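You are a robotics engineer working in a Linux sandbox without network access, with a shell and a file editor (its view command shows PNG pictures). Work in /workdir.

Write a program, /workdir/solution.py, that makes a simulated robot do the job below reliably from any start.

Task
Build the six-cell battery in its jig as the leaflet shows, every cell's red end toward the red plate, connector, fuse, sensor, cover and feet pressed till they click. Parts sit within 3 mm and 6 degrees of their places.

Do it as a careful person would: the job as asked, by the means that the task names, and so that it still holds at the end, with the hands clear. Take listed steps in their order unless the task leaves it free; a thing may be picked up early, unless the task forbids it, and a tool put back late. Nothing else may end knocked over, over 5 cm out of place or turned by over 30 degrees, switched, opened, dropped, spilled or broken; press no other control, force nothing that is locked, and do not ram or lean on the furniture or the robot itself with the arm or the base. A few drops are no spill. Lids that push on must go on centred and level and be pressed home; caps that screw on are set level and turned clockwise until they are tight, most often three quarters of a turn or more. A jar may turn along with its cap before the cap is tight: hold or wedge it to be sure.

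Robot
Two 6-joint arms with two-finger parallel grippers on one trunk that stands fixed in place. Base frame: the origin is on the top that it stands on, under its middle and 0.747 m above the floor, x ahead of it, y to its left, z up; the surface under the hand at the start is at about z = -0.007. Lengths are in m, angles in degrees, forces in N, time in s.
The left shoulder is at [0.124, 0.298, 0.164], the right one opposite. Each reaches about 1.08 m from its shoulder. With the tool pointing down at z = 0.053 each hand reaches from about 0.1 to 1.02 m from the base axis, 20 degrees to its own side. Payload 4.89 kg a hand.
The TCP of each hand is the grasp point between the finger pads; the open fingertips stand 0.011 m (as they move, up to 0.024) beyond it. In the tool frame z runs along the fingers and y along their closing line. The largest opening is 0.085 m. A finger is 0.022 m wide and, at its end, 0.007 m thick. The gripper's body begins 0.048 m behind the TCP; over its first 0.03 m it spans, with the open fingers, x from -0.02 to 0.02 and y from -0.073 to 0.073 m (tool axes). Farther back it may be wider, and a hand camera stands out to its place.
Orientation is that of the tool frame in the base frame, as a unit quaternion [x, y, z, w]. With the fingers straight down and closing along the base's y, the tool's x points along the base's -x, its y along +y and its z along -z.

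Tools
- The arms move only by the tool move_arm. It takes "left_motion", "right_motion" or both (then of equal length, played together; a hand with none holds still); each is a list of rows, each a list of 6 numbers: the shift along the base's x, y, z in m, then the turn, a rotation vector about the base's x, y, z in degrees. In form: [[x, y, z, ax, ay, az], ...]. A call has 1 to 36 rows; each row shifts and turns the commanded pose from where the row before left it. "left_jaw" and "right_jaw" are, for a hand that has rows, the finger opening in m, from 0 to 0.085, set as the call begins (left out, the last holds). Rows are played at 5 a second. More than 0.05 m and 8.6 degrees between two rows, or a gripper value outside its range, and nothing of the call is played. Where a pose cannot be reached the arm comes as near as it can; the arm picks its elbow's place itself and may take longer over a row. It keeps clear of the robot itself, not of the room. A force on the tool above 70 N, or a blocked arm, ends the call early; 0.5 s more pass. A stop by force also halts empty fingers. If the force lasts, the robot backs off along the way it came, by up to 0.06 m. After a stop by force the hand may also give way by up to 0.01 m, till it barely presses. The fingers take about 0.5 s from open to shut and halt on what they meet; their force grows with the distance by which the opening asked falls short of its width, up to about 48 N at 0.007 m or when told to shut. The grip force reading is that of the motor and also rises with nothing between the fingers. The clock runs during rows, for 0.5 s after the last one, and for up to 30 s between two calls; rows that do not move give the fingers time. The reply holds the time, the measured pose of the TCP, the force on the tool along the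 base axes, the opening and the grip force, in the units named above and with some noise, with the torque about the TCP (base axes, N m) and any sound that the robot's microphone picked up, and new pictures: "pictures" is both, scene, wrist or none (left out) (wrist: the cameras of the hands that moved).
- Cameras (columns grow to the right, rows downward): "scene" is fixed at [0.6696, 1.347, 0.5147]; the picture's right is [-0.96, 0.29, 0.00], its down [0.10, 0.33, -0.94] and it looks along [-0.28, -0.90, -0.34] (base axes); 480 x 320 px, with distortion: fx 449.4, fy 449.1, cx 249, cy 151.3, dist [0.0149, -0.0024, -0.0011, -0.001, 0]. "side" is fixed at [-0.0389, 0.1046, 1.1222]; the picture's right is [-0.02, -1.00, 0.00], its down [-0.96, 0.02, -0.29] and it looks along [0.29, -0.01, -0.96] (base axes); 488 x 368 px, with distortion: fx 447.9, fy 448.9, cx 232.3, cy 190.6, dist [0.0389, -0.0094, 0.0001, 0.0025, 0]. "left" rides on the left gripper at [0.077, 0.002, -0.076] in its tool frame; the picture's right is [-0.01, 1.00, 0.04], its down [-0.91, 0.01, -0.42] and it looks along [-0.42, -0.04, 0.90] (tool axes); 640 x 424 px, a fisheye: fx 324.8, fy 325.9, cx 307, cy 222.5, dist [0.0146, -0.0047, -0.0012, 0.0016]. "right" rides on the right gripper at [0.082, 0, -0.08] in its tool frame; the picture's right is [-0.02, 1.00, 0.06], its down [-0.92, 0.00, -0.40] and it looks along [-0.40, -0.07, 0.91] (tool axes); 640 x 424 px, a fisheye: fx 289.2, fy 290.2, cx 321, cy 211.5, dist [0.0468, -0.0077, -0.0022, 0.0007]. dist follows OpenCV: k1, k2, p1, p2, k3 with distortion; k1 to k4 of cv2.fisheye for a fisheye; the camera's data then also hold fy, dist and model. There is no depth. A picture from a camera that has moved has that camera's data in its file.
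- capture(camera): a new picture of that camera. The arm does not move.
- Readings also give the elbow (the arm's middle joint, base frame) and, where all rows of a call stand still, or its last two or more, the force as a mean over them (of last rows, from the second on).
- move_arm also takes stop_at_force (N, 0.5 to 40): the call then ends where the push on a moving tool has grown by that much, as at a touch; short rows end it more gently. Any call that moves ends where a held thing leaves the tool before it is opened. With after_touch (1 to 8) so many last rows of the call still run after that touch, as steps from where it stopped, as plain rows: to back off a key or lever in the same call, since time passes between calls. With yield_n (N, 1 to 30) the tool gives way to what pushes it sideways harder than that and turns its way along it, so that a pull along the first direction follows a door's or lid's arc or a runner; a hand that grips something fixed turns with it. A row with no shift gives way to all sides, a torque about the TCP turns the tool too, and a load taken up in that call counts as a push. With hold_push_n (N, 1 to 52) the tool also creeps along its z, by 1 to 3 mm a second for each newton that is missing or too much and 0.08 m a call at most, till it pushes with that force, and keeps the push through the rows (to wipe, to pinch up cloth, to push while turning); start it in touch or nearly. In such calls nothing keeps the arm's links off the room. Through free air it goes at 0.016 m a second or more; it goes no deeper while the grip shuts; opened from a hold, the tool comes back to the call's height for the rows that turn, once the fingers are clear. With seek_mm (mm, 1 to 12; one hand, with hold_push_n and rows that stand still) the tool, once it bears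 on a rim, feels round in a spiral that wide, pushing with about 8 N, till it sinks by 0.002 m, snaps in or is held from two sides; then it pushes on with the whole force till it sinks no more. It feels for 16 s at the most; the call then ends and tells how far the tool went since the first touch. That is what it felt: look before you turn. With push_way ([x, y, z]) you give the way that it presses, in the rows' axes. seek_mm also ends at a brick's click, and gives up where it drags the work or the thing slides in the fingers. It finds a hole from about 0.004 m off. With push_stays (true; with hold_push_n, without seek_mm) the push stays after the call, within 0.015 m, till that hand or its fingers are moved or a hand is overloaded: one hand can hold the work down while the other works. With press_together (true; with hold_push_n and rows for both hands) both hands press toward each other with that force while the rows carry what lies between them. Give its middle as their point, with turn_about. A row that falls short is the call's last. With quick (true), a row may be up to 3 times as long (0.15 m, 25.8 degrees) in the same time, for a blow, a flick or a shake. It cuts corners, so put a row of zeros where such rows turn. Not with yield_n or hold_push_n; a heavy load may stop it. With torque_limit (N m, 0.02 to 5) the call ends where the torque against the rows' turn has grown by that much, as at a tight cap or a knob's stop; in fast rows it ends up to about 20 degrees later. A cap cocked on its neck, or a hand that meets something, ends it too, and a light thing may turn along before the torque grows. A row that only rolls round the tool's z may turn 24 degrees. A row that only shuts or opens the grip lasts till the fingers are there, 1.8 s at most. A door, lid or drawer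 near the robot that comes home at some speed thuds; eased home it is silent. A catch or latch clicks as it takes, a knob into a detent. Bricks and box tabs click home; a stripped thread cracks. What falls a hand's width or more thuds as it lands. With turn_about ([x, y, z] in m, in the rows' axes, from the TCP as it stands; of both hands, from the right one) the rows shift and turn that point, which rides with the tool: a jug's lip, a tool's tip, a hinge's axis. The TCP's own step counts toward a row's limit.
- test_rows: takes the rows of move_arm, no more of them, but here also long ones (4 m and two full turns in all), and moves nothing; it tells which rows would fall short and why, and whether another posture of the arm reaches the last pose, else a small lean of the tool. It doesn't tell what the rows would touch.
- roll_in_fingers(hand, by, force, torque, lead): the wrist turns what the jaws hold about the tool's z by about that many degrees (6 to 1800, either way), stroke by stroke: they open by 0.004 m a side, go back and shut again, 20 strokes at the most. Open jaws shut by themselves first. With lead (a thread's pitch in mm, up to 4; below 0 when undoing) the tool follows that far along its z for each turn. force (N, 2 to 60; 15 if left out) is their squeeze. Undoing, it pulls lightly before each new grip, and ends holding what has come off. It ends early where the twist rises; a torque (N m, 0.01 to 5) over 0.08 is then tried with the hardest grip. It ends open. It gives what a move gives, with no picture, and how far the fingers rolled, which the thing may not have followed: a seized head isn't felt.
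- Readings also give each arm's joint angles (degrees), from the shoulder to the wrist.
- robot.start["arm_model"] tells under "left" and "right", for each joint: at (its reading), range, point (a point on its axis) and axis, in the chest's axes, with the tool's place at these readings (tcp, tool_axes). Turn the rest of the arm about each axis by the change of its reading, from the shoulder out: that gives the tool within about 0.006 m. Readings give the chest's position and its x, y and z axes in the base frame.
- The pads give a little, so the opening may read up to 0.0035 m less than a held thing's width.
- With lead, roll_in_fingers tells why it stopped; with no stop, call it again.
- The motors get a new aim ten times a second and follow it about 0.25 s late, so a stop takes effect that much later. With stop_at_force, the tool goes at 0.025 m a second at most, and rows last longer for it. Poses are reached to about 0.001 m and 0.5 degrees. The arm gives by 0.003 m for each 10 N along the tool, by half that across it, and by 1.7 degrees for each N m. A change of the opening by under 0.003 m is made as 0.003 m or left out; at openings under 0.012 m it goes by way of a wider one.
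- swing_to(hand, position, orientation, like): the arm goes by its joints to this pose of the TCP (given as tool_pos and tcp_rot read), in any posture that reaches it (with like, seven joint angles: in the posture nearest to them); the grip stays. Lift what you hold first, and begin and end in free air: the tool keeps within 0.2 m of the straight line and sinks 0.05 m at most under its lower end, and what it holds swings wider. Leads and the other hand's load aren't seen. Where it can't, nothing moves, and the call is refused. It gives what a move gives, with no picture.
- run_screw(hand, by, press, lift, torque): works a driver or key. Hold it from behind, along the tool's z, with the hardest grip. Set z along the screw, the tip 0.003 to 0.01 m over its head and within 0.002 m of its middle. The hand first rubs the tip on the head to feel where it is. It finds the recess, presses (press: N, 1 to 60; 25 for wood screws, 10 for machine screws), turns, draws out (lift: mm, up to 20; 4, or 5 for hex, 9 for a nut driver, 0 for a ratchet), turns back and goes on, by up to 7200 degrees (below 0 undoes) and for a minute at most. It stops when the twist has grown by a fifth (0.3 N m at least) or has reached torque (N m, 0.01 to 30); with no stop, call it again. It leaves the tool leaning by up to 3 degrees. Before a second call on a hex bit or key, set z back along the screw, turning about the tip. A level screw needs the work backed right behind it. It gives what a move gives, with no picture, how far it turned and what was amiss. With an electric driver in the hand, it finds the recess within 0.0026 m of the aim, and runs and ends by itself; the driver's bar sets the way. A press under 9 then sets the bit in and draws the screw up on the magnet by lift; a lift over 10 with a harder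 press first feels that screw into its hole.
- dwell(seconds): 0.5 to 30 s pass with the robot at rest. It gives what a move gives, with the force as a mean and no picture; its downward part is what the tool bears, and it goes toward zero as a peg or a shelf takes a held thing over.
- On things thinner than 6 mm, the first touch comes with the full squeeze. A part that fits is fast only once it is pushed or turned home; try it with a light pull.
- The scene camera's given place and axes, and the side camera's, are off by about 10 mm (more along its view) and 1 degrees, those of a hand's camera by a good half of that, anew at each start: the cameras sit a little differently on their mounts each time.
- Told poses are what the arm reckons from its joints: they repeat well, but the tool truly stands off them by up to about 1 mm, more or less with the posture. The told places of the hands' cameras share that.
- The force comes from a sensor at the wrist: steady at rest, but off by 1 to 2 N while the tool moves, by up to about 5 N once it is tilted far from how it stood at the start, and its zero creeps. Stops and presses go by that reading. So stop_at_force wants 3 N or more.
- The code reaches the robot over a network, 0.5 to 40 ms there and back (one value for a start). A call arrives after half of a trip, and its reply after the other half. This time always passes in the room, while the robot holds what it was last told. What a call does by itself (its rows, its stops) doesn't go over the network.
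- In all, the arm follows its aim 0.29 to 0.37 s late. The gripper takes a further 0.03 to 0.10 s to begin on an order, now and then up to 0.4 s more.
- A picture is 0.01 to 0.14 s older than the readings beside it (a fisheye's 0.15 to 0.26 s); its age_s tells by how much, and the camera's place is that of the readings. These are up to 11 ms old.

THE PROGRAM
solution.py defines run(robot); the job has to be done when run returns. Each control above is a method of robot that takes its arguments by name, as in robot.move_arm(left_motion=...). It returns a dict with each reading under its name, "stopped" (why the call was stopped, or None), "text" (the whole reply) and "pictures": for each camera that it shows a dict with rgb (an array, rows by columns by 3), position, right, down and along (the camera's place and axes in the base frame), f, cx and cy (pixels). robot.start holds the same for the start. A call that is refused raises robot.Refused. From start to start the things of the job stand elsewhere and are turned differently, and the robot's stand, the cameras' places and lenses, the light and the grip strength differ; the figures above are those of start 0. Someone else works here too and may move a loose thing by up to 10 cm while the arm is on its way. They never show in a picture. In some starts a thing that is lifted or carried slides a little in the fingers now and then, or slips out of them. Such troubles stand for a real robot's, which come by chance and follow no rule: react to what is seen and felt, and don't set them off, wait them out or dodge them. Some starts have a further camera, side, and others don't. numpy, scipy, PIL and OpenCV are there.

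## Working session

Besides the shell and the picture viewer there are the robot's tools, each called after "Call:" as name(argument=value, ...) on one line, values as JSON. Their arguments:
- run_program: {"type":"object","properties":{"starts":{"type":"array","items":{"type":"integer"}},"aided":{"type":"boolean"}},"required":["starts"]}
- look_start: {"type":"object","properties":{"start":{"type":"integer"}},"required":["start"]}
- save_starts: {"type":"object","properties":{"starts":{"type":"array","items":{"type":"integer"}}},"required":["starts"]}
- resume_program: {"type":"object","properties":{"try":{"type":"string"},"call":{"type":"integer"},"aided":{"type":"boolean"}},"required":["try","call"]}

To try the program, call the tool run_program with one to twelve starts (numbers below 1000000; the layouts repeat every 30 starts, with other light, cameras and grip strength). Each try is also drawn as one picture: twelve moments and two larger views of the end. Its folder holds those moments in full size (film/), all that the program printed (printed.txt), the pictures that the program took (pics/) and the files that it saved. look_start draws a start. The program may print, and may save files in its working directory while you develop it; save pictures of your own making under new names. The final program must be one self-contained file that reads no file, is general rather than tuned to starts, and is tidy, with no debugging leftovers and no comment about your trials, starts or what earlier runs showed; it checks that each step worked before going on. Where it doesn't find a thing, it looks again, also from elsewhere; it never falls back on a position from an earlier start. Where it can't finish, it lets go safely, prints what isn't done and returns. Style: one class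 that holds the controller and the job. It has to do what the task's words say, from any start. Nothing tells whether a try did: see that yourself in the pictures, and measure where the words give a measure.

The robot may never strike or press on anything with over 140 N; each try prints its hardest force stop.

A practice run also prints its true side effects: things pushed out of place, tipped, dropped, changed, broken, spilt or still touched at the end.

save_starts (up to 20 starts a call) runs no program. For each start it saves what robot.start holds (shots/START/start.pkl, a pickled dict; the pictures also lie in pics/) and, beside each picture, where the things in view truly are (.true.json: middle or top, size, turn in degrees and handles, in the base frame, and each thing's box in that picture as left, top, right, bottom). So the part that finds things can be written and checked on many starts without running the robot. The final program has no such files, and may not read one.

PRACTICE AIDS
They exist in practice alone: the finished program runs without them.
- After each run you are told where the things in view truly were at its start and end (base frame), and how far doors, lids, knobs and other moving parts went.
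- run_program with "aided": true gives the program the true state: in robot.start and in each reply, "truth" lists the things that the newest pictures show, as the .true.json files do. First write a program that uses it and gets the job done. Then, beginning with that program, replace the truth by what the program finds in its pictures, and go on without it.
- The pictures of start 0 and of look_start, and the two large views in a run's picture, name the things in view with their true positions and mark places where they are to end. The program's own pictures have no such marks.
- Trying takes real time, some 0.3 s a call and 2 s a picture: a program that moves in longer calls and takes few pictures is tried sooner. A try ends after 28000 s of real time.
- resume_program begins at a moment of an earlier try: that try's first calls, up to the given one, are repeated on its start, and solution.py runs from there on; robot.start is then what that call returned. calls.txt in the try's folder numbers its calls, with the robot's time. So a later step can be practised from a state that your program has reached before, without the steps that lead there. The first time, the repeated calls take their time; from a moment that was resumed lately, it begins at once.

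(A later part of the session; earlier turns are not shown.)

```bash
cd /workdir && cat src/c_parts.py src/d_vis.py
```

```text
# ---------------------------------------------------------------- the kit, at its nominal size

JIG_HALF, TRAY_HALF = np.array([139.62, 54.59]), np.array([139.7, 129.7])
JIG_HEIGHT, TRAY_HEIGHT = 0.010, 0.006
JIG_LABEL = (-75.36, 75.36), (-51.54, -38.2)
LEAFLET_LEAN = turn(EX, 60.7)
BAYS, ROWS, CHANNEL = (-71.3, 0, 71.3), (-16.3, 5.3), 21.6
STEPS = (("shell",), ("minus plate", "link plate", "plus plate"), ("board", "connector", "fuse", "sensor"),
         ("cell",), ("cover",), ("foot",))
LOOK_ALIKES = ("minus plate", "link plate", "board", "connector", "foot")

# hue, its latitude, and the ranges of saturation and of brightness on a face that looks up
COLOURS = {"blue": (205, 14, 0.35, 1, 0.35, 3), "red": (0, 12, 0.4, 1, 0.35, 3), "orange": (26, 9, 0.35, 1, 0.5, 3),
           "yellow": (54, 12, 0.45, 1, 0.45, 3), "cream": (55, 22, 0.13, 0.34, 0.65, 3), "green": (128, 28, 0.14, 1, 0.2, 0.85),
           "white": (0, 180, 0, 0.15, 0.68, 3), "paper": (0, 180, 0, 0.15, 0.72, 3), "grey": (0, 180, 0, 0.11, 0.4, 0.9),
           "metal": (0, 180, 0, 0.25, 0.25, 1.15), "slate": (0, 180, 0, 0.15, 0.1, 0.62), "black": (0, 180, 0, 0.25, 0, 0.48)}
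SIDE_LIGHT, DARK_RIM = 0.55, -0.11


def jig_model(scale=1.0):
    """The jig, from the middle of its top face; x runs to the plus end, y to the back."""
    solids = [("orange", block(*JIG_HALF, (-9, 0)))]
    for mirror in CORNERS[1::2]:
        solids += [("black", block((113.28, 119.26), (13.58, 35.54), (0, 3.8)) * mirror),
                   ("black", block((97.3, 113.28), (29.56, 35.54), (0, 3.8)) * mirror)]
    return build_model(solids, [outline(*JIG_LABEL, 0.1)], scale=scale, piece=7)


def tray_model(hand):
    """The tray on that hand's side with its empty nests, from the middle of its top face."""
    if hand == "left":
        nests = [block(6.5, 3.5, (0, 3)) + (x, y, 0) for x in (-90, -30, 30, 90) for y in (-67.5, -108)]
    else:
        nests = [block(2.9, 3, (0, 5)) + (41.8 * k + x, y, 0) for k in np.arange(-2.5, 3) for x in (-9, 9) for y in (41, 91)]
        nests += [block(6, 6, (0, 8)) + (x, -20, 0) for x in (40, 95)]
        nests += [block(3.3, 7.3, (0, 3)) + (x, -20, 0) for x in (-100.2, -20)]
        nests += [block(3.3, 7.3, (0, 3)) + (x, -85, 0) for x in (-99.2, -71, -23.1, -7, 38.9, 51.1)]
    return build_model([("white", block(*TRAY_HALF, (-6, 0)))] + [("grey", nest) for nest in nests], piece=7)


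def leaflet_model():
    """The leaflet on its stand, from the middle of its front edge on the table."""
    sheet = block(204, (0, 290), (-2, 0)) @ LEAFLET_LEAN.T + (0, 0, 2)
    return build_model([("white", sheet), ("grey", block(204, (2, 186), (0, 3)))], piece=12)


def leaflet_boxes(stand):
    """Boxes, as (pose, half sizes), that hold the leaflet and the strut behind it; the stand's pose carries its scale."""
    size = np.linalg.norm(stand[:3, 0])
    sheet, strut = pose(axes=LEAFLET_LEAN) @ pose((0, 0.145, -0.04)), pose((0, 0.14, 0.085))
    return [(scaled(stand @ frame, 1 / size), size * np.array(half) + 0.01)
            for frame, half in ((sheet, (0.206, 0.147, 0.038)), (strut, (0.206, 0.046, 0.085)))]


def surroundings(jig):
    """Boxes that hold the wall behind the bench and the conveyor on its right."""
    return [(jig @ pose((0, 0.94, 0)), np.array([2, 0.5, 2])), (jig @ pose((1.29, 0.2, 0)), np.array([0.5, 0.55, 2]))]


def rough_boxes(jig):
    """Boxes that hold the surroundings and the leaflet, wherever behind the jig it stands."""
    return [(jig @ pose((0, 0.385, 0)), np.array([0.36, 0.2, 0.31]))] + surroundings(jig)


def shell_solids():
    walls = [block(112.4, 28.95, (0, 2)), block(110, (15.13, 17.18), (1, 10.9))]
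    for side in (1, -1):
        post = np.vstack([block((102.9, 109.1), (17.5, 25.7), (1, 16.4)), block((104.7, 107.3), (19.3, 23.9), (16.4, 19))])
        walls += [block(112.4, (26.04, 28.95), (0, 10.9)) * [1, side, 1], post * [side, 1, 1],
                  block((109.45, 112.4), 28.95, (0, 10.9)) * [side, 1, 1]]
    walls += [block((bay - 32.9, bay + 32.9), (-6.62, -4.41), (1, 9.6)) for bay in BAYS]
    walls += [block(xs, (16, 27), (1, 10.1))
              for xs in ((-87.6, -84.3), (-3.15, 3.45), (32.6, 39.6), (56.45, 63.65), (76.4, 79.9))]
    return [("slate", wall) for wall in walls]


def part_kinds(scale):
    """What is known of each kind of part, in a frame at its middle with z up as it is fitted.

    rests: attitudes in which it lies; twins: turns that leave it the same; flips: turns that leave
    its outline the same; sign: the printed patch, and bare ones beside it, that tell those apart;
    rim: a plate's rim and its metal inlay, whose contrast tells the black plate from the white ones;
    grips: (axes with y as the closing line, width, half length and span in z of the gripped face, liking);
    axis: what a round part rolls about; seats: (x, y, height of its bottom, heading) in the shell; crown: where it is pressed;
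    catch: the height over its seat from which a part that clicks has to be pushed.
    """
    level, half_turn = np.eye(3), turn(EZ, 180)
    lying, on_end, lengthwise = turn(EX, 90), turn(EY, 90), turn(EZ, -90)
    kinds = {}

    def add(name, solids, grips, seats, rests=(level,), twins=(level,), flips=(level,),
            sign=None, rim=None, axis=None, catch=0, crown=None, **drawing):
        rise = max(corners[:, 2].max() for _, corners in solids) / 2
        size = scale * MM
        kinds[name] = Record(
            name=name, colour=solids[0][0], model=build_model(solids, scale=scale, origin=rise * EZ, **drawing),
            rests=rests, twins=twins, flips=flips, sign=sign, rim=rim, axis=axis, catch=catch * size,
            crown=(rise * EZ if crown is None else crown - rise * EZ) * size,
            grasps=grasp_set([(axes, width * size, length * size, np.array(span) * size, liking)
                              for axes, width, length, span, liking in grips]),
            seats=[pose(np.array([x, y, z + rise - 9.5]) * size, turn(EZ, way)) for x, y, z, way in seats])

    def printed(normal, across, tint, *patches):
        return Record(normal=normal, across=across, tint=tint, patches=[patch * scale * MM for patch in patches])

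    def band(low, high):
        return lattice((-3.5, 3.5), 3.95, (low, high), 0.6)

    arm = np.array([(1.2, -1.2, 2.3), (3.8, -1.2, 2.3), (3.8, 1.2, 2.3), (1.2, 1.2, 2.3)])
    add("shell", shell_solids(), [(level, 58, 60, (-9.5, 1.5), 0)], [(0, 0, 0, 0)], flips=(level, half_turn), crown=(0, CHANNEL, 10.9), piece=6,
        marks=[arm @ turn(EZ, way) + (bay + 20, y, 0) for way in (0, 90, 180, 270) for bay in BAYS for y in (-15.63, 6.36)])
    rim = printed(EY, 0 * EZ, np.full(3, 1 / 3), np.vstack([lattice((-18.5, 18.5), 2.5, z, 1) for z in (7.4, -5)]),
                  np.vstack([lattice((-15, 15), 2.5, z, 1) for z in (4, -1.5)]))
    for name, colour, places in (("minus", "black", (-106.9,)), ("link", "white", (-35.65, 35.65)), ("plus", "red", (106.9,))):
        add(name + " plate", [(colour, block(20.05, 2.5, (0, 17), 2)), ("metal", block(17.2, 2.55, (4.5, 14.8)))],
            [(level, 5, 20, (-6.5, 8.5), 0), (lengthwise, 40.1, 2.5, (-6.5, 8.5), -0.3), (lying, 17, 19, (-1.9, 1.9), -0.5)],
            [(x, -5.5, 2.5, 90) for x in places],
            rests=(level, lying), twins=(level, half_turn), flips=(level, turn(EY, 180)), rim=None if name == "plus" else rim, piece=3)
    faces = lying, half_turn @ lying
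    chips = block((8, 18), (8.4, 15.1), (0, 2.18)), block((-32.06, -26.15), (9.2, 14), (0, 2.18))
    pads = [outline((x - 1.37, x + 1.37), (13.83, 17.8), 0.86) for x in (-14.83, -9.83, -4.83, 23.29, 28.29, 33.29)]
    add("board", [("metal", block(40.15, 3.95, (0, 5.42), 1.6)), ("metal", block(38.96, 0.81, (17.9, 18)))]
        + [("black", chip @ face.T) for chip in chips for face in faces] + [("green", block(38.96, 0.81, (5.41, 17.95)))],
        [(level, 3, 39, (-4, 9), 0), (lengthwise, 80.2, 3.95, (-8, -5), -0.6)], [(-43.7, CHANNEL, 2.5, 0)],
        rests=(level, turn(EX, 100)), twins=(level, half_turn), marks=pads, faces=faces)
    grasps = kinds["board"].grasps
    bumps = np.array([placed(inverse(grasps.frames), (np.vstack(chips) @ face.T - 9 * EZ) * scale * MM) for face in faces])
    pinched = (np.abs(bumps[..., 0]) < PAD_WIDTH / 2 + 0.0015) & (bumps[..., 2] < tip_reach(0) + 0.0015)
    grasps.merits -= pinched.any(-1).all(0) & (grasps.widths < 0.01)  # chips under both pads would twist the board
    pins = np.vstack([lattice(x, (-1.8, 1.8), 10.5, 0.6) for x in range(-9, 10, 3)])
    for name, colour, half, height, x, flips, sign in (
            ("connector", "cream", 14.05, 21, 18, (0, 180), printed(EZ, EX, (0, 0, -12), pins, pins + 1.5 * EX)),
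            ("fuse", "orange", 8, 17.5, 48, (0, 90, 180, 270), printed(EY, EZ, (-3, 0, 3), band(3.8, 5.8), band(-1, 1) * [0.4, 1, 1])),
            ("sensor", "yellow", 6, 17.5, 70, (0, 180), printed(EY, EZ, (-6, -6, 0), band(4.4, 5.6), band(1.9, 2.4), band(7.6, 7.8)))):
        span = 1.6 - height / 2, height / 2
        add(name, [(colour, block(half, 3.95, (0, height), 1.6))],
            [(level, 7.9, half, span, 0), (lengthwise, 2 * half, 3.95, span, -0.3), (lying, height, half - 1, (-3.1, 3.1), -0.4)],
            [(x, CHANNEL, 2.5, 0)],
            rests=(level, lying, on_end), twins=(level, half_turn), flips=[turn(EY, flip) for flip in flips],
            sign=sign, catch=6.7, piece=2.5)
    add("cell", [("blue", drum([(-32, 9.13), (18.3, 9.13)], 0) + 9.13 * EZ), ("red", drum([(18.3, 9.13), (32, 9.13)], 0) + 9.13 * EZ)],
        [(lengthwise, 65, 6, (-2.1, 7.9), 0), (level, 18.2, 32, (-3.1, -0.9), -0.3)], [(x, y, 2.7, 0) for y in ROWS[::-1] for x in BAYS],
        twins=[turn(EX, roll) for roll in range(-45, 46, 15)], axis=EX, piece=4.5)
    hole = np.roll(drum([(12.3, 3.2), (12.3, 3.2)], sides=8), 1, axis=0)[:9]
    add("cover", [("slate", block(112.35, 28.9, (0, 12.25)))], [(level, 58, 60, (-6.1, 6.1), 0)], [(0, 0, 11.2, 0)],
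        flips=(level, half_turn), catch=4.8, piece=6, prints=[("paper", outline((-60.18, 60.18), (-24.22, 12.07), 12.3))],
        marks=[outline((3, 33), (17.3, 25.9), 12.3)] + [hole + (x, CHANNEL, 0) for x in (-93, 93)])
    add("foot", [("grey", drum([(7.3, 7), (15.3, 6.9)], sides=16)), ("slate", drum([(0, 2.2), (2, 3), (7.3, 3)], sides=12))],
        [(turn(EZ, way), 13.6, 4, (-0.35, 7.35), 0) for way in range(0, 180, 45)] + [(lying, 15.3, 2.5, (-2.5, 2.5), -0.8)],
        [(x, CHANNEL, 16.4, 0) for x in (-93, 93)],
        rests=(level, turn(EY, 90), turn(EY, 57), turn(EY, 180)), twins=[turn(EZ, way) for way in range(0, 360, 45)], axis=EZ, catch=4.8, piece=3)
    return kinds


# ---------------------------------------------------------------- cameras and model fitting

def project(view, points, camera=None):
    """Fisheye pixels of points in the base frame."""
    camera = view.camera if camera is None else camera
    local = (points - camera[:3, 3]) @ camera[:3, :3]
    radius = np.sqrt(local[..., 0] ** 2 + local[..., 1] ** 2) + 1e-12
    angle = np.minimum(np.arctan2(radius, local[..., 2]), 1.6)
    square, k = angle * angle, view.distortion
    bent = angle * (1 + square * (k[0] + square * (k[1] + square * (k[2] + square * k[3]))))
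    return local[..., :2] * (bent / radius)[..., None] * view.focal + view.centre


def sight_lines(view, pixels):
    """Unit rays through pixels, in the camera's axes."""
    plain = (pixels - view.centre) / view.focal
    bent = np.linalg.norm(plain, axis=-1) + 1e-12
    angle, k = bent, view.distortion
    for _ in range(8):
        square = angle * angle
        angle = bent / (1 + square * (k[0] + square * (k[1] + square * (k[2] + square * k[3]))))
    return np.concatenate([plain * (np.sin(angle) / bent)[..., None], np.cos(angle)[..., None]], -1)


def sample(image, pixels, mode=cv2.INTER_LINEAR):
    """The image's values at pixels of any shape; zero outside it."""
    flat = pixels.reshape(-1, 2)
    grid = np.zeros((len(flat) // 1024 + 1, 1024, 2), np.float32)
    grid.reshape(-1, 2)[:len(flat)] = flat
    values = cv2.remap(image, grid, None, mode).reshape((-1,) + image.shape[2:])
    return np.float32(values[:len(flat)]).reshape(pixels.shape[:-1] + image.shape[2:])


def altered(record, **changes):
    return Record(**{**vars(record), **changes})


def without(records, *unwanted):
    return [record for record in records if all(record is not each for each in unwanted)]


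def blank_out(view, corners, margin):
    """Marks the pixels behind a convex body as hidden."""
    starts, ends = (corners[each] for each in np.triu_indices(len(corners), 1))
    points = corners if len(corners) > 24 else np.linspace(starts, ends, 9).reshape(-1, 3)
    points = points[unit(points - view.camera[:3, 3]) @ view.camera[:3, 2] > 0.15]
    if len(points) > 2:
        hull = cv2.convexHull(project(view, points).round().astype(np.int32))
        cv2.fillConvexPoly(view.clear, hull, 0)
        cv2.polylines(view.clear, [hull], True, 0, 2 * margin + 1)


def frame_view(view, mount, margin=2):
    """Sets a view's camera pose and marks the pixels that are lit and not taken up by the robot."""
    view.camera = view.told @ mount
    circle = np.linalg.norm(project(view, turn(EY, 63) @ EZ, pose()) - view.centre)
    view.lit = cv2.circle(np.zeros(view.image.shape[:2], np.uint8), tuple(map(int, view.centre)), int(circle), 1, -1)
    view.lit = np.pad(view.lit[4:-4, 4:-4], 4)
    view.clear = view.lit.copy()
    for _, corners in gripper_solids(view.opening):
        blank_out(view, placed(view.tool, corners * MM), margin)
    points, radii = robot_balls(view.hand, view.tool, view.other)
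    ranges = np.linalg.norm(points - view.camera[:3, 3], axis=1)
    ahead = (points - view.camera[:3, 3]) @ view.camera[:3, 2] > 0.1 * ranges
    for pixel, share in zip(project(view, points[ahead]), (radii / ranges)[ahead]):
        cv2.circle(view.clear, tuple(map(int, pixel)), int(1.05 * view.focal[0] * np.arcsin(min(share, 0.7))), 0, -1)
    return view


def visible_edges(model, eye):
    """Which edge pieces face an eye that is given in the model's frame."""
    first, second = dot(eye - model.middles, model.firsts) > 0, dot(eye - model.middles, model.seconds) > 0
    return np.where(model.smooth, first != second, first | second)


def hidden_by(model, eye, points):
    """Which points the model hides from an eye, all in the model's frame."""
    rays = eye - points
    starts = points + 0.15 * MM * unit(rays)
    hidden = np.zeros(len(points), bool)
    for planes in model.planes:
        height, rate = starts @ planes[:, :3].T + planes[:, 3] + 1e-6, rays @ planes[:, :3].T + 1e-15
        enter = np.where(rate < 0, -height / rate, 0).max(1)
        leave = np.where(rate > 0, -height / rate, 1).min(1)
        hidden |= enter < leave
    return hidden


def edges_in_sight(view, camera, model, frame, blockers=()):
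    """Middles and spans, in the model's frame, of the edge pieces that a view shows."""
    eye = placed(inverse(frame), camera[:3, 3])
    keep = visible_edges(model, eye)
    middles, spans = model.middles[keep], model.spans[keep]
    keep = np.abs(dot(unit(spans), unit(eye - middles))) < 0.95
    if len(model.planes) > 1:
        keep &= ~hidden_by(model, eye, middles)
    for other, other_frame in blockers:
        back = inverse(other_frame)
        keep &= ~hidden_by(other, placed(back, camera[:3, 3]), placed(back @ frame, middles))
    keep &= sample(view.clear, project(view, placed(frame, middles), camera)) > 0
    return middles[keep], spans[keep]


def measure_edges(view, camera, middles, spans, window):
    """Finds the picture's edge near each piece: its plane of sight, strength and offset in pixels."""
    centre = project(view, middles, camera)
    run = project(view, middles + spans / 2, camera) - project(view, middles - spans / 2, camera)
    across = unit(run[:, ::-1] * [-1, 1])
    offsets = np.arange(-window - 2, window + 2.1, 0.5)
    pixels = (centre[:, None, None] + np.linspace(-0.4, 0.4, 5)[:, None, None] * run[:, None, None]
              + offsets[:, None] * across[:, None, None])
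    profile = sample(view.image, pixels, cv2.INTER_CUBIC).mean(1)
    slope = 2 * np.linalg.norm(ndimage.gaussian_filter1d(profile, 1.0, axis=1, order=1), axis=2)
    before, here, after = slope[:, :-2], slope[:, 1:-1], slope[:, 2:]
    peaks = (here > before) & (here >= after) & (np.abs(offsets[1:-1]) <= window)
    merit = peaks * np.sqrt(np.maximum(here - 1.0, 0)) * np.exp(-0.8 * (offsets[1:-1] / window) ** 2)
    best = np.arange(len(merit)), merit.argmax(1)
    offset = offsets[1:-1][best[1]] + 0.25 * (before - after)[best] / np.minimum((before - 2 * here + after)[best], -1e-6)
    strength = np.where(merit[best] > 0, np.clip((here[best] - np.median(slope, 1) - 0.7) / 3.5, 0, 1), 0)
    offset = np.where(strength > 0, offset, 0)
    found = centre + offset[:, None] * across
    return unit(np.cross(sight_lines(view, found - unit(run)), sight_lines(view, found + unit(run)))), strength, offset


def fit_edges(scene, spread, windows, start=None):
    """Fits parameters so that models lie on the pictures' edges.

    scene(parameters) lists (view, camera pose, model, model pose, things in front), and
    spread says how far each parameter is expected to lie from zero.  Returns the
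    parameters and, for each entry, the share of its edges that the picture bears out.
    """
    spread = np.asarray(spread, float)
    values = np.zeros(len(spread)) if start is None else np.array(start, float)

    def observe(window):
        found = []
        for view, camera, model, frame, blockers in scene(values):
            middles, spans = edges_in_sight(view, camera, model, frame, blockers)
            found.append((middles,) + measure_edges(view, camera, placed(frame, middles), spans @ frame[:3, :3].T, window))
        return found

    def misses(trial, found):
        return np.concatenate([dot(unit(placed(inverse(camera) @ frame, middles)), planes) * view.focal[0]
                               for (view, camera, _, frame, _), (middles, planes, _, _) in zip(scene(trial), found)])

    for window in windows:
        found = observe(window)
        miss, strength = misses(values, found), np.concatenate([each[2] for each in found])
        slopes = np.array([(misses(values + step, found) - miss) / 0.01 for step in 0.01 * np.eye(len(values))]).T
        step = np.zeros(len(values))
        for softness in (1.0, 0.5, 0.25, 0.2):
            weight = strength / (1 + ((miss + slopes @ step) / (softness * window)) ** 2)
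            normal = slopes.T @ (slopes * weight[:, None]) + np.diag(spread ** -2)
            step = -np.linalg.solve(normal, slopes.T @ (weight * miss) + values / spread ** 2)
        values = values + step
    support = [np.sum(strength * np.exp(-offset ** 2)) / (len(strength) + 1) for _, _, strength, offset in observe(2.5)]
    return values, np.array(support)


# ---------------------------------------------------------------- telling parts from the bench

TABLE, TRAY, JIG, PLINTH = 1, 2, 3, 4
GROUND_SPREAD = {TABLE: (0.05, 0.2, 0.13), TRAY: (0.025, 0.13, 0.05), JIG: (0.07, 0.18, 0.1), PLINTH: (0.05, 0.2, 0.15)}


def greenness(image):
    return (image[..., 1] - image[..., 0]) / (image[..., 1] + image[..., 0] + 5)


def likeness(name, shades, light=1.0, shadow=1.0):
    """How well hue, saturation and brightness agree with a named colour, from 0 to 1; shadow may dim and tint it further."""
    hue, latitude, dullest, richest, darkest, brightest = COLOURS[name]
    hues, saturations, values = shades[..., 0], shades[..., 1], shades[..., 2] / light
    misfit = (np.maximum(np.abs(wrapped(hues - hue)) - latitude, 0) / 7) ** 2
    misfit += ((saturations - np.clip(saturations, dullest, richest / shadow)) / (0.05 + 0.12 * dullest)) ** 2
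    misfit += (np.log(values / np.clip(values, darkest * shadow, brightest)) / 0.28) ** 2
    return np.exp(-misfit / 2)


def usual_colour(image, region):
    """The smooth colour of a region, continued beyond it."""
    small = cv2.resize(np.dstack([image * region[..., None], region.astype(np.float32)]), None,
                       fx=0.25, fy=0.25, interpolation=cv2.INTER_AREA)
    filled = small + 0.01 * cv2.GaussianBlur(small, (0, 0), 5) + 1e-6 * np.r_[np.median(image[region][::7], 0), 1]
    smooth = cv2.medianBlur((filled[..., :3] / filled[..., 3:] + 0.49).astype(np.uint8), 27)
    return cv2.resize(smooth.astype(np.float32), region.shape[::-1])


def weigh_pixels(view, balance, paint, busy):
    """Works out each pixel's colour, how unlike the bare bench it is, and the run of the edges."""
    image = cv2.GaussianBlur(np.float32(view.image), (0, 0), 0.8)
    view.shades = cv2.cvtColor(image * balance + 4, cv2.COLOR_RGB2HSV)
    bleached = (image.max(-1) > 220) & (view.shades[..., 1] < 0.17) | (image.min(-1) > 220)
    view.shades[bleached, :2] = COLOURS["cream"][0], 0.11
    green, value, plain = greenness(image * balance), view.shades[..., 2], (view.clear > 0) & ~busy
    view.bench = paint > 0
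    table = value[plain & (paint == TABLE)]
    value /= 2.2 * np.median(table) if len(table) > 500 else np.percentile(value, 90)
    view.odd = np.zeros_like(value)
    white = np.percentile(np.r_[value[plain & (paint == TRAY)], 1], 80)
    for ground, typical in ((TABLE, green > 0.04), (TRAY, (value > 0.68 * white) & (view.shades[..., 1] < 0.2)),
                            (JIG, green < -0.04), (PLINTH, (value < 0.6) & (view.shades[..., 1] < 0.25))):
        here = paint == ground
        region = here & plain & typical
        if region.sum() > 30:
            change = np.log((image[here] + 6) / (usual_colour(image, region)[here] + 6))
            tint, darker, lighter = GROUND_SPREAD[ground]
            light = change.mean(1)
            misfit = (change.std(1) / tint) ** 2 + (light / np.where(light < 0, darker, lighter)) ** 2
            view.odd[here] = np.clip((misfit - 1.5) / 5, 0, 1)
    vivid = np.max([likeness(name, view.shades[busy]) for name in ("blue", "yellow")], 0) ** 4
    view.odd[busy] *= np.where(paint[busy] == TRAY, np.clip(-20 * green[busy] - 0.5, vivid, 1), vivid)
    view.sure = np.where(busy, view.odd, 1)
    across, down = (cv2.Sobel(image, -1, *order) / (8 * np.sqrt(image + 20)) for order in ((1, 0), (0, 1)))
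    energy = dot(across, across) + dot(down, down)
    view.grain = np.dstack([dot(across, across) - dot(down, down), 2 * dot(across, down)])
    view.grain /= (cv2.dilate(energy, np.ones((3, 3))) + 0.06)[..., None]


def discounted(view, parts):
    """The view with the pixels that some parts account for taken as no sign of anything else."""
    view = altered(view, odd=view.odd.copy(), sure=view.sure.copy()) if parts else view
    for part in parts:
        model, rest = part.kind.model, altered(view, clear=np.ones_like(view.clear))
        blank_out(rest, placed(part.frame, CORNERS * model.half if len(model.bodies) > 2 else model.corners), 2)
        here = rest.clear == 0
        view.odd[here] *= 1 - np.max([likeness(name, view.shades[here], light) for name in model.colours for light in (SIDE_LIGHT, 1)], 0)
        view.sure[here] = np.maximum(view.odd[here], 0.25)
    return view


def pose_scores(model, frames, views):
    """For a stack of poses: the evidence for the model there, and its share of the most there could be."""
    evidence, most, weights = np.zeros(len(frames)), 1e-9, 1e-9
    some = np.random.default_rng(0).permutation(len(model.middles))[:200]
    lengths = np.linalg.norm(model.spans[some], axis=1) / MM * len(model.middles) / len(some)
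    points, middles, aheads = (placed(frames, each) for each in (model.points, model.middles[some], (model.middles + 0.1 * model.spans)[some]))
    for view in views:
        eyes = ((view.camera[:3, 3] - frames[:, :3, 3])[:, None] @ frames[:, :3, :3])[:, 0]
        slants = unit(eyes) @ model.normals.T
        owner, index = np.nonzero((slants > 0.05) & (points[..., 2] > under(view.rim, points)))
        pixels = project(view, points[owner, index])
        tones = (model.tones + 2 * (frames[:, 2, :3] @ model.normals.T > 0.7))[owner, index]
        faces = owner, model.patch * slants[owner, index], sample(view.clear, pixels), np.choose(tones, sample(view.marks, pixels).T)
        first, second = (eyes @ normals[some].T > dot(normals, model.middles)[some] for normals in (model.firsts, model.seconds))
        owner, index = np.nonzero(np.where(model.smooth[some], first != second, first | second) & (middles[..., 2] > under(view.rim, middles)))
        pixels, ahead = project(view, middles[owner, index]), project(view, aheads[owner, index])
        (u, v), grain = unit(ahead - pixels).T, sample(view.grain, pixels)
        edges = (owner, lengths[index] * np.where((first != second)[owner, index], 3, 1.2), grain[:, 2],
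                 (grain[:, 0] * (v * v - u * u) - 2 * grain[:, 1] * u * v - 0.25) / 0.75)
        weight = 1 / np.median(dot(eyes, eyes))
        weights += weight
        for owner, area, seen, agreement in (faces, edges):
            evidence += weight * np.bincount(owner, area * seen * agreement, len(frames))
            most += weight * np.bincount(owner, area * (0.3 + 0.7 * seen), len(frames))
    return evidence / weights, evidence / most


def marked(view, model, spot, others):
    """A cut-out of a view round a spot, scored for the model's two colours, with other parts left out."""
    view = altered(view, clear=view.clear.copy())
    for other, frame in others:
        blank_out(view, placed(frame, other.corners if len(other.bodies) < 3 else CORNERS * other.half), 0)
    pixels = project(view, spot + CORNERS * (model.half.max() * np.array([1.2, 1.2, 0]) + 0.025))
    (x0, y0), (x1, y1) = np.clip([pixels.min(0), pixels.max(0)], [[0], [2]], np.array(view.clear.shape[::-1]) - [[2], [0]]).astype(int)
    image, shades, odd, sure, clear, grain = (each[y0:y1, x0:x1] for each in (
        view.image, view.shades, view.odd, view.sure, view.clear, view.grain))
    tones = [likeness(name, shades, light, light) * np.maximum(0.7 + 1.1 * odd, 1.3 * (name == "paper")) - 0.7 - 0.1 * sure
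             for light in (SIDE_LIGHT, 1.0) for name in model.colours]
    return altered(view, image=image, clear=clear, centre=view.centre - (x0, y0), marks=np.float32(np.dstack(tones)),
                   grain=np.float32(np.dstack([grain, clear * (0.2 + 0.8 * sure)])))


def lettering(sign, frames, views):
    """How much a printed patch stands out from the bare ones beside it, for each pose and view that bring it into sight."""
    shifts = np.outer(np.arange(-1, 1.1, 0.5) * MM, sign.across)[:, None]
    marks = []
    for frame, view in itertools.product(frames, views):
        points = placed(frame, sign.patches[0])
        if unit(view.camera[:3, 3] - points[0]) @ frame[:3, :3] @ sign.normal > 0.25 and sample(view.clear, project(view, points)).min() > 0:
            ink, *bare = (np.log(sample(view.image, project(view, placed(frame, patch + shifts))) + 25).mean(1) @ sign.tint
                          for patch in sign.patches)
            marks.append(np.min(ink - bare, 0).max())
    return marks
```

```bash
cd /workdir && cat src/e_robot.py
```

```text
# ---------------------------------------------------------------- the controller and the job

SURVEY = ((-84, 0.3), (-62, 0.36), (-36, 0.36), (-10, 0.36), (16, 0.36), (42, 0.36), (68, 0.36))
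COMBED = np.array([(x, y, 0) for x in (-0.38, -0.25, -0.07, 0.07, 0.25, 0.38) for y in ((-0.03, 0.1) if abs(x) > 0.1 else (0, 0))])
UNSEEN = [(pose((0.5, -1.12, 0)), np.array([2, 0.5, 2])), (pose((1, 0, 0)), np.array([0.5, 2, 0.295]))]
SLIDING = (3, 3, 0.01, 0.01, 0.01, 4)
BLIND_HEIGHT, TRAVEL_HEIGHT, BERTH, STEEPEST = 0.34, 0.042, 0.02, -0.44
TOUCH_FORCE, ENTRY_FORCE, LIGHT_PUSH, FIRM_PUSH, HARDEST_PUSH = 4.5, 8, 12, 25, 58
PECKS = np.array([(0, 0), (1.4, 0), (-1.4, 0), (0, 1.2), (0, -1.2), (2.8, 0), (-2.8, 0), (1.5, 1.3), (-1.5, -1.3), (1.5, -1.3), (-1.5, 1.3)])
SLIDES = (0, 0), (0, 2.5), (0, 5), (3, 0), (-3, 0), (5.5, 0), (-5.5, 0), (8, 0), (-8, 0)
SQUEEZE, RELEASE, SHOVE = 0.008, 0.004, 0.035


class BatteryBuilder:
    """Drives both arms and builds the battery.

    A step that fails raises RuntimeError and is tried anew; a knock, or a battery that has left its place, raises InterruptedError.
    """

    def __init__(self, robot):
        self.robot, self.reply = robot, robot.start
        self.troubles = RuntimeError, InterruptedError, ValueError, IndexError, robot.Refused
        self.chance = np.random.default_rng(0)
        self.mount = {hand: pose() for hand in SIDE}
        self.offset = {hand: np.zeros(3) for hand in SIDE}
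        self.aim = {hand: self.tool(hand) for hand in SIDE}
        self.balance, self.rays, self.lens = {}, {}, {}
        self.level, self.scale, self.knocks, self.searches = 0.0, 1.0, 0, 0
        self.parts, self.failed, self.dismissed, self.doubts = [], [], [], []
        self.boxes = UNSEEN
        self.readings, self.refused = {hand: 1 for hand in SIDE}, {hand: [] for hand in SIDE}
        self.hand, self.load, self.clicked, self.idle = "right", None, False, np.zeros(3)

    # ------------------------------------------------------------ moving

    def tool(self, hand):
        return pose(self.reply[hand + "_tool_pos"] + self.offset[hand], Rotation.from_quat(self.reply[hand + "_tcp_rot"]).as_matrix())

    def opening(self, hand):
        return self.reply[hand + "_opening"]

    def force(self):
        return np.array(self.reply[self.hand + "_contact_force"])

    def holds(self, plan):
        """Whether the fingers stand as far apart as the part that they are to hold is wide."""
        return max(plan.width - 0.004, 0.4 * plan.width) < self.opening(plan.hand) < plan.width + 0.003

    def passable(self, hand, targets):
        """Asks the robot whether a hand can go through poses, and notes where it can't."""
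        poses = rows_through(self.aim[hand], targets)[1]
        poses = poses[np.linspace(0, len(poses) - 1, min(len(poses), 37)).round().astype(int)]
        rows = [(step_between(first, second) * ROW_UNITS).tolist() for first, second in zip(poses, poses[1:])]
        text = self.robot.test_rows(**{hand + "_motion": rows})["text"] if rows else ""
        short = re.search(hand + r" hand would fall short\D*(\d+)", text)
        if short:
            self.refused[hand].append((poses[int(short[1])], self.aim[OTHER[hand]], "other arm" in text))
        return not short

    def move(self, hand, targets=(), jaw=None, rest=0, pictures="none", **options):
        """Moves a hand straight through poses; tells whether a touch that was asked for, or a click, ended the move."""
        if not self.passable(hand, targets):
            raise RuntimeError(f"the {hand} arm can't go that way")
        rows, poses = rows_through(self.aim[hand], targets)
        rows += [[0.0] * 6] * rest
        if jaw is not None:
            options[hand + "_jaw"] = float(np.clip(jaw, 0, WIDEST))
        for first in range(-36 * ((len(rows) + 35) // 36), 0, 36):
            motion = {hand + "_motion": rows[first:first + 36 or None]}
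            self.reply = self.robot.move_arm(**motion, **options, pictures=pictures if first == -36 else "none")
            sounds = re.findall("click|snap|pop", str(self.reply.get("heard")))
            self.clicked = sounds[-1] != "pop" if sounds else self.clicked
            if self.reply["stopped"] or "out of reach" in self.reply["text"]:
                self.aim[hand], self.readings[hand] = self.tool(hand), 0
                if (sounds or "stop_at_force" in options) and self.reply["stopped"] and (not self.load or self.holds(self.load)):
                    return True
                knock = re.search("passed its limit|blocked", str(self.reply["stopped"]))
                raise (InterruptedError if knock else RuntimeError)(f"the {hand} arm stopped short: {self.reply['stopped']}")
        self.aim[hand] = poses[-1]
        return False

    def gaps(self, hand, tools, other, opening=WIDEST, load=None, low=False):
        """For each tool pose, the gaps left to each box, to the robot and to the bench; low poses may near the bench."""
        links, bulk = arm_state(hand, tools, opening)[1][:, 3:], LINK_BULK[3:]
        gaps = [robot_clearance(hand, tools, other, opening) - 0.004]
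        if self.refused[hand]:
            own, others, crowded = map(np.array, zip(*self.refused[hand]))
            apart = np.maximum(posture_gap(hand, tools, own), 0.5 * crowded * posture_gap(OTHER[hand], other, others))
            gaps.append((apart.min(1) - 3) * MM)
        if load:
            half = load.part.kind.model.half
            cargo = placed(np.reshape(tools, (-1, 4, 4)) @ load.held, CORNERS * half).reshape(-1, 2, 4, 3).swapaxes(1, 2)
            links, bulk = np.hstack([links, cargo]), np.r_[bulk, [0] * 4]
            bodies = np.hstack([POST, arm_state(hand, self.aim[hand])[1][:, :1], arm_state(OTHER[hand], other)[1]])
            gaps.append(link_gaps(cargo, bulk[-4:], bodies, np.r_[POST_BULK, LINK_BULK[0], LINK_BULK]).min((1, 2)))
        points = np.linspace(links[:, :, 0], links[:, :, 1], 7)
        heights = points[..., 2] - bulk - self.level
        gaps.append(heights[..., :4].min((0, 2)) - 0.03 if low else heights.min((0, 2)) - TRAVEL_HEIGHT)
        return np.array([(box_gap(points, *box) - np.maximum(bulk, 0.008)).min((0, 2)) for box in self.boxes] + gaps)

    def room(self, hand, tools, other, opening=WIDEST, **details):
        return self.gaps(hand, tools, other, opening, **details).min(0)

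    def best_room(self, hand, tools, **details):
        """The room at each tool pose once the other arm has made way."""
        room = np.full(len(tools), -1.0)
        for park in self.parks(OTHER[hand]):
            tight = room < 0.01
            if tight.any():
                room[tight] = np.maximum(room[tight], self.room(hand, tools[tight], park, **details))
        return room

    def parks(self, hand):
        """The raised poses in which an arm can wait."""
        parks = tool_poses(hand, PARK_JOINTS)
        return parks[self.room(hand, parks, tool_poses(OTHER[hand], PARK_JOINTS)[1]) > 0.01]

    def route(self, hand, goal, other, **details):
        """A free path for one arm while the other stands at a pose, or None."""
        start = self.aim[hand]
        first, last = self.gaps(hand, [start, goal], other, **details).T - MM
        berth = np.clip(last, 0, BERTH * (np.arange(len(last)) < len(self.boxes)))
        apart = min(ARMS_APART, *arm_gap(hand, [start, goal], other)) - 0.004
        top = max(start[2, 3], goal[2, 3])

        def free(tools):
            least = np.minimum(first, berth * (attempt < 60))
            return (self.gaps(hand, tools, other, **details).T >= least).all() and arm_gap(hand, tools, other).min() > apart

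        for attempt in range(120):
            if attempt % 60 < 5:
                stops = [shifted(end, (top - end[2, 3] + 0.008 * (attempt % 60 - 1) ** 2) * EZ) for end in (start, goal) if attempt % 60]
            else:
                ends = arm_state(hand, [start, goal])[0]
                lure = ends[::-1] if attempt % 3 == 0 else EASY_JOINTS + ends * [1, 0, 0, 0, 0, 1]
                lure = lure + self.chance.normal(0, min(attempt / 2, 20), (2, 6))
                stops = tool_poses(hand, ends + self.chance.uniform(0, 1, (2, 6)) * (lure - ends))
                stops[:, 2, 3] = np.minimum(stops[:, 2, 3], top + (0.0006 if details.get("load") else 0.004) * attempt)
            stops = [start, *stops, goal]
            if free(stops):
                path = np.concatenate([arc(hand, a, b) for a, b in zip(stops, stops[1:]) if b is goal or not np.allclose(a, b)])
                if free(path) and free(between(np.concatenate([[start], path]))):
                    return path
        return None

    def clear_way(self, hand, goal, opening):
        """A path to a pose, once the other arm has been parked out of its way; or None."""
        other, busy = OTHER[hand], self.load and self.load.hand != hand
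        details = {"opening": opening, "load": None if busy else self.load}
        parks = [] if busy else list(self.parks(other))
        parks.insert(0 if hand == self.hand else len(parks), self.aim[other])
        parks.sort(key=lambda park: -min(ARMS_APART, *arm_gap(hand, [goal, shifted(goal, -0.05 * EZ)], park)))
        for park, _ in itertools.product(parks, range(2)):
            stays = posture_gap(other, park, self.aim[other]) < 0.5
            if self.room(hand, goal, park, **details)[0] < 0:
                continue
            away = [] if stays else self.route(other, park, self.aim[hand])
            path = None if away is None else self.route(hand, goal, park, **details)
            if path is not None and self.passable(other, away):
                self.move(other, away)
                if self.passable(hand, path):
                    return path
        return None

    def go(self, hand, goal, jaw=None, **options):
        """Takes a hand through free air to a pose; if it is in the other arm's way, it first draws back."""
        opening = self.opening(hand) if jaw is None else jaw
        path = self.clear_way(hand, goal, opening)
        if path is None and self.best_room(hand, goal[None], opening=opening)[0] > 0:
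            low = tool_poses(hand, EASY_JOINTS + arm_state(hand, goal)[0] * [0.2, 0, 0, 0, 0, 1])[0]
            low[2, 3] = self.level + 0.12
            back = self.clear_way(hand, low if self.load else self.parks(hand)[0], opening)
            if back is not None:
                self.move(hand, back)
                path = self.clear_way(hand, goal, opening)
        if path is None:
            raise RuntimeError(f"there is no free way for the {hand} arm")
        self.hand = hand
        self.move(hand, path, jaw, **options)

    def lower(self, goal, before=0.004, beyond=0.0, force=TOUCH_FORCE):
        """Feels down to a pose, slowly at the end; returns how far above it the hand touched, or None."""
        hand, self.idle = self.hand, self.force()
        heights = np.r_[np.arange(min(before, (self.aim[hand] - goal)[2, 3]), -beyond, -1.2 * MM), -beyond]
        if not self.move(hand, shifted(goal, heights[:, None] * EZ), stop_at_force=force, rest=2):
            return None
        touch = (self.tool(hand) - goal)[2, 3]
        self.aim[hand], self.readings[hand] = shifted(goal, touch * EZ), 1
        return touch

    def bear_down(self, goal, limit, floor):
        """From a touch, pushes straight down over a pose till just past a click, or to a force or a height; returns the height reached."""
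        hand, home = self.hand, False
        for count in range(30):
            miss, force = step_between(self.tool(hand), goal), self.force() - self.idle
            if home or force[2] > (min(limit, FIRM_PUSH) if self.clicked else limit) or -miss[2] * MM < floor:
                break
            home = self.clicked
            rocking = (-1) ** count * (force[2] > 45) * goal[:3, 1]
            step = np.r_[np.clip(0.6 * miss[:2] + 0.1 * force[:2], -0.8, 0.8), -2.4 if force[2] < 20 else -1.6, 0.6 * miss[3:] + rocking]
            self.move(hand, nudged(self.aim[hand], np.outer((1 / 3, 2 / 3, 1), step)))
        slack = step_between(self.aim[hand], self.tool(hand))
        self.move(hand, nudged(self.aim[hand], np.linspace(0, slack, 2 + int(abs(slack[2]) / 2))[1:]))
        return -miss[2] * MM

    def rise(self, height, **options):
        self.move(self.hand, [shifted(self.aim[self.hand], height * EZ)], **options)

    def draw_up(self):
        """Raises both hands straight up, above the leaflet."""
        for hand in SIDE:
            with contextlib.suppress(RuntimeError):
                self.move(hand, [shifted(self.aim[hand], max(BLIND_HEIGHT - self.aim[hand][2, 3], MM) * EZ)])

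    def hovering(self, tools, hanging=0.0):
        """The poses raised, and drawn back if they lean, till fingers and what hangs that far below them can travel."""
        lowest = tools[..., 2, 3] + 0.024 * tools[..., 2, 2] - 0.011 * np.abs(tools[..., 2, 0]) - 0.045 * np.abs(tools[..., 2, 1])
        rise = np.maximum(self.level + TRAVEL_HEIGHT + 0.01 + hanging - lowest, 0.025)
        return shifted(tools, rise[..., None] * EZ - tools[..., :3, 2] * (0.04, 0.04, 0))

    # ------------------------------------------------------------ looking

    def picture(self, goal=None, hand=None, jaw=None):
        """A view from a hand, at a pose that it first goes to or where it stands."""
        hand = hand or self.hand
        if goal is None:
            self.move(hand, rest=2, pictures="wrist")
        else:
            self.go(hand, goal, jaw, rest=2, pictures="wrist")
        self.readings[hand] = min(self.readings[hand] + 1, 6)
        self.aim[hand] = nudged(self.aim[hand], step_between(self.aim[hand], self.tool(hand)) / self.readings[hand])
        shot = self.reply["pictures"][hand]
        axes = Rotation.from_matrix(np.stack([shot["right"], shot["down"], shot["along"]], 1)).as_matrix()
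        told = pose(shot["position"] + self.offset[hand], axes)
        view = Record(hand=hand, told=told, image=np.uint8(shot["rgb"]), focal=np.array([shot["f"], shot["fy"]]),
                      centre=np.array([shot["cx"], shot["cy"]]), distortion=shot["dist"], opening=self.opening(hand),
                      tool=told @ inverse(self.lens[hand]) if hand in self.lens else self.tool(hand), other=self.tool(OTHER[hand]))
        return frame_view(view, self.mount[hand])

    def look(self, spot, side=None, slant=28, distance=0.17, hands=tuple(SIDE)):
        """A view of a spot, from about that slant and distance and, where it can be, from that side."""
        options = []
        for hand, farther in itertools.product(hands, (0, 0.04, 0.1)):
            axes = np.array([turn(EZ, way) @ turn(EY, lean) @ turn(EX, roll) @ DOWN
                             for way in range(0, 360, 20) for lean in (-20, -8, 0, 12, 24) for roll in (-18, 0, 18)])
            tools = pose(spot - axes @ placed(self.lens[hand], (distance + farther) * unit(np.array([0, -0.12, 1]))), axes)
            eyes = (tools @ self.lens[hand])[:, :3, 3]
            rays, (joints, links) = unit(eyes - spot), arm_state(hand, tools)
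            screens = np.hstack([links[:, :3], np.broadcast_to(POST, links[:, :3].shape)])
            gap = (segment_gap(eyes[:, None], spot + 0.02 * rays[:, None], screens[:, :, 0], screens[:, :, 1]) - np.r_[LINK_BULK[:3], POST_BULK]).min(1)
            gap = np.minimum(gap, box_gap(np.linspace(eyes, spot + 0.03 * rays, 8), *self.boxes[0]).min(0) + 0.02)
            berth = self.gaps(hand, tools, self.aim[OTHER[hand]])[:len(self.boxes)].min(0)
            cost = (np.abs(joints - arm_state(hand, self.aim[hand])[0]).max(1) / 150 + 1.2 * (hand != self.hand) + 25 * farther
                    + np.abs(np.degrees(np.arccos(rays[:, 2])) - slant) / 12 + np.abs(tools[:, 2, 1]) + 200 * np.maximum(0.02 - gap, 0))
            cost += 50 * np.maximum(BERTH + 0.01 - berth, 0)
            if side is not None:
                cost += np.abs(wrapped(heading(rays) - side)) / 25
            free = self.best_room(hand, tools) > 0.006
            options += zip(cost[free], itertools.repeat(hand), tools[free])
        for _, hand, goal in sorted(options, key=lambda option: option[0])[:40:8]:
            with contextlib.suppress(RuntimeError):
                return self.picture(goal, hand, WIDEST)
        raise RuntimeError("no hand can look there")

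    def sweep(self, hand, stops, shift):
        """Views from an arm that swings round its base."""
        views = []
        for pan, reach in stops:
            way = SIDE[hand] * (pan + shift)
            for nearer in (0, 0.04, 0.08):
                place = BASE[hand] * [1, 1, 0] + turn(EZ, way) @ EX * (reach - nearer) + 0.26 * EZ
                with contextlib.suppress(RuntimeError):
                    views.append(self.picture(pose(place, turn(EZ, way + SIDE[hand] * 90) @ turn(EY, 15) @ DOWN), hand, WIDEST))
                    break
        return views

    def survey(self, shift, stops=SURVEY):
        """Views of the whole bench, from a sweep of each arm."""
        first = min(SIDE, key=lambda hand: SIDE[hand] * self.aim[hand][1, 3])
        return self.sweep(first, stops, shift) + self.sweep(OTHER[first], stops, shift)
```

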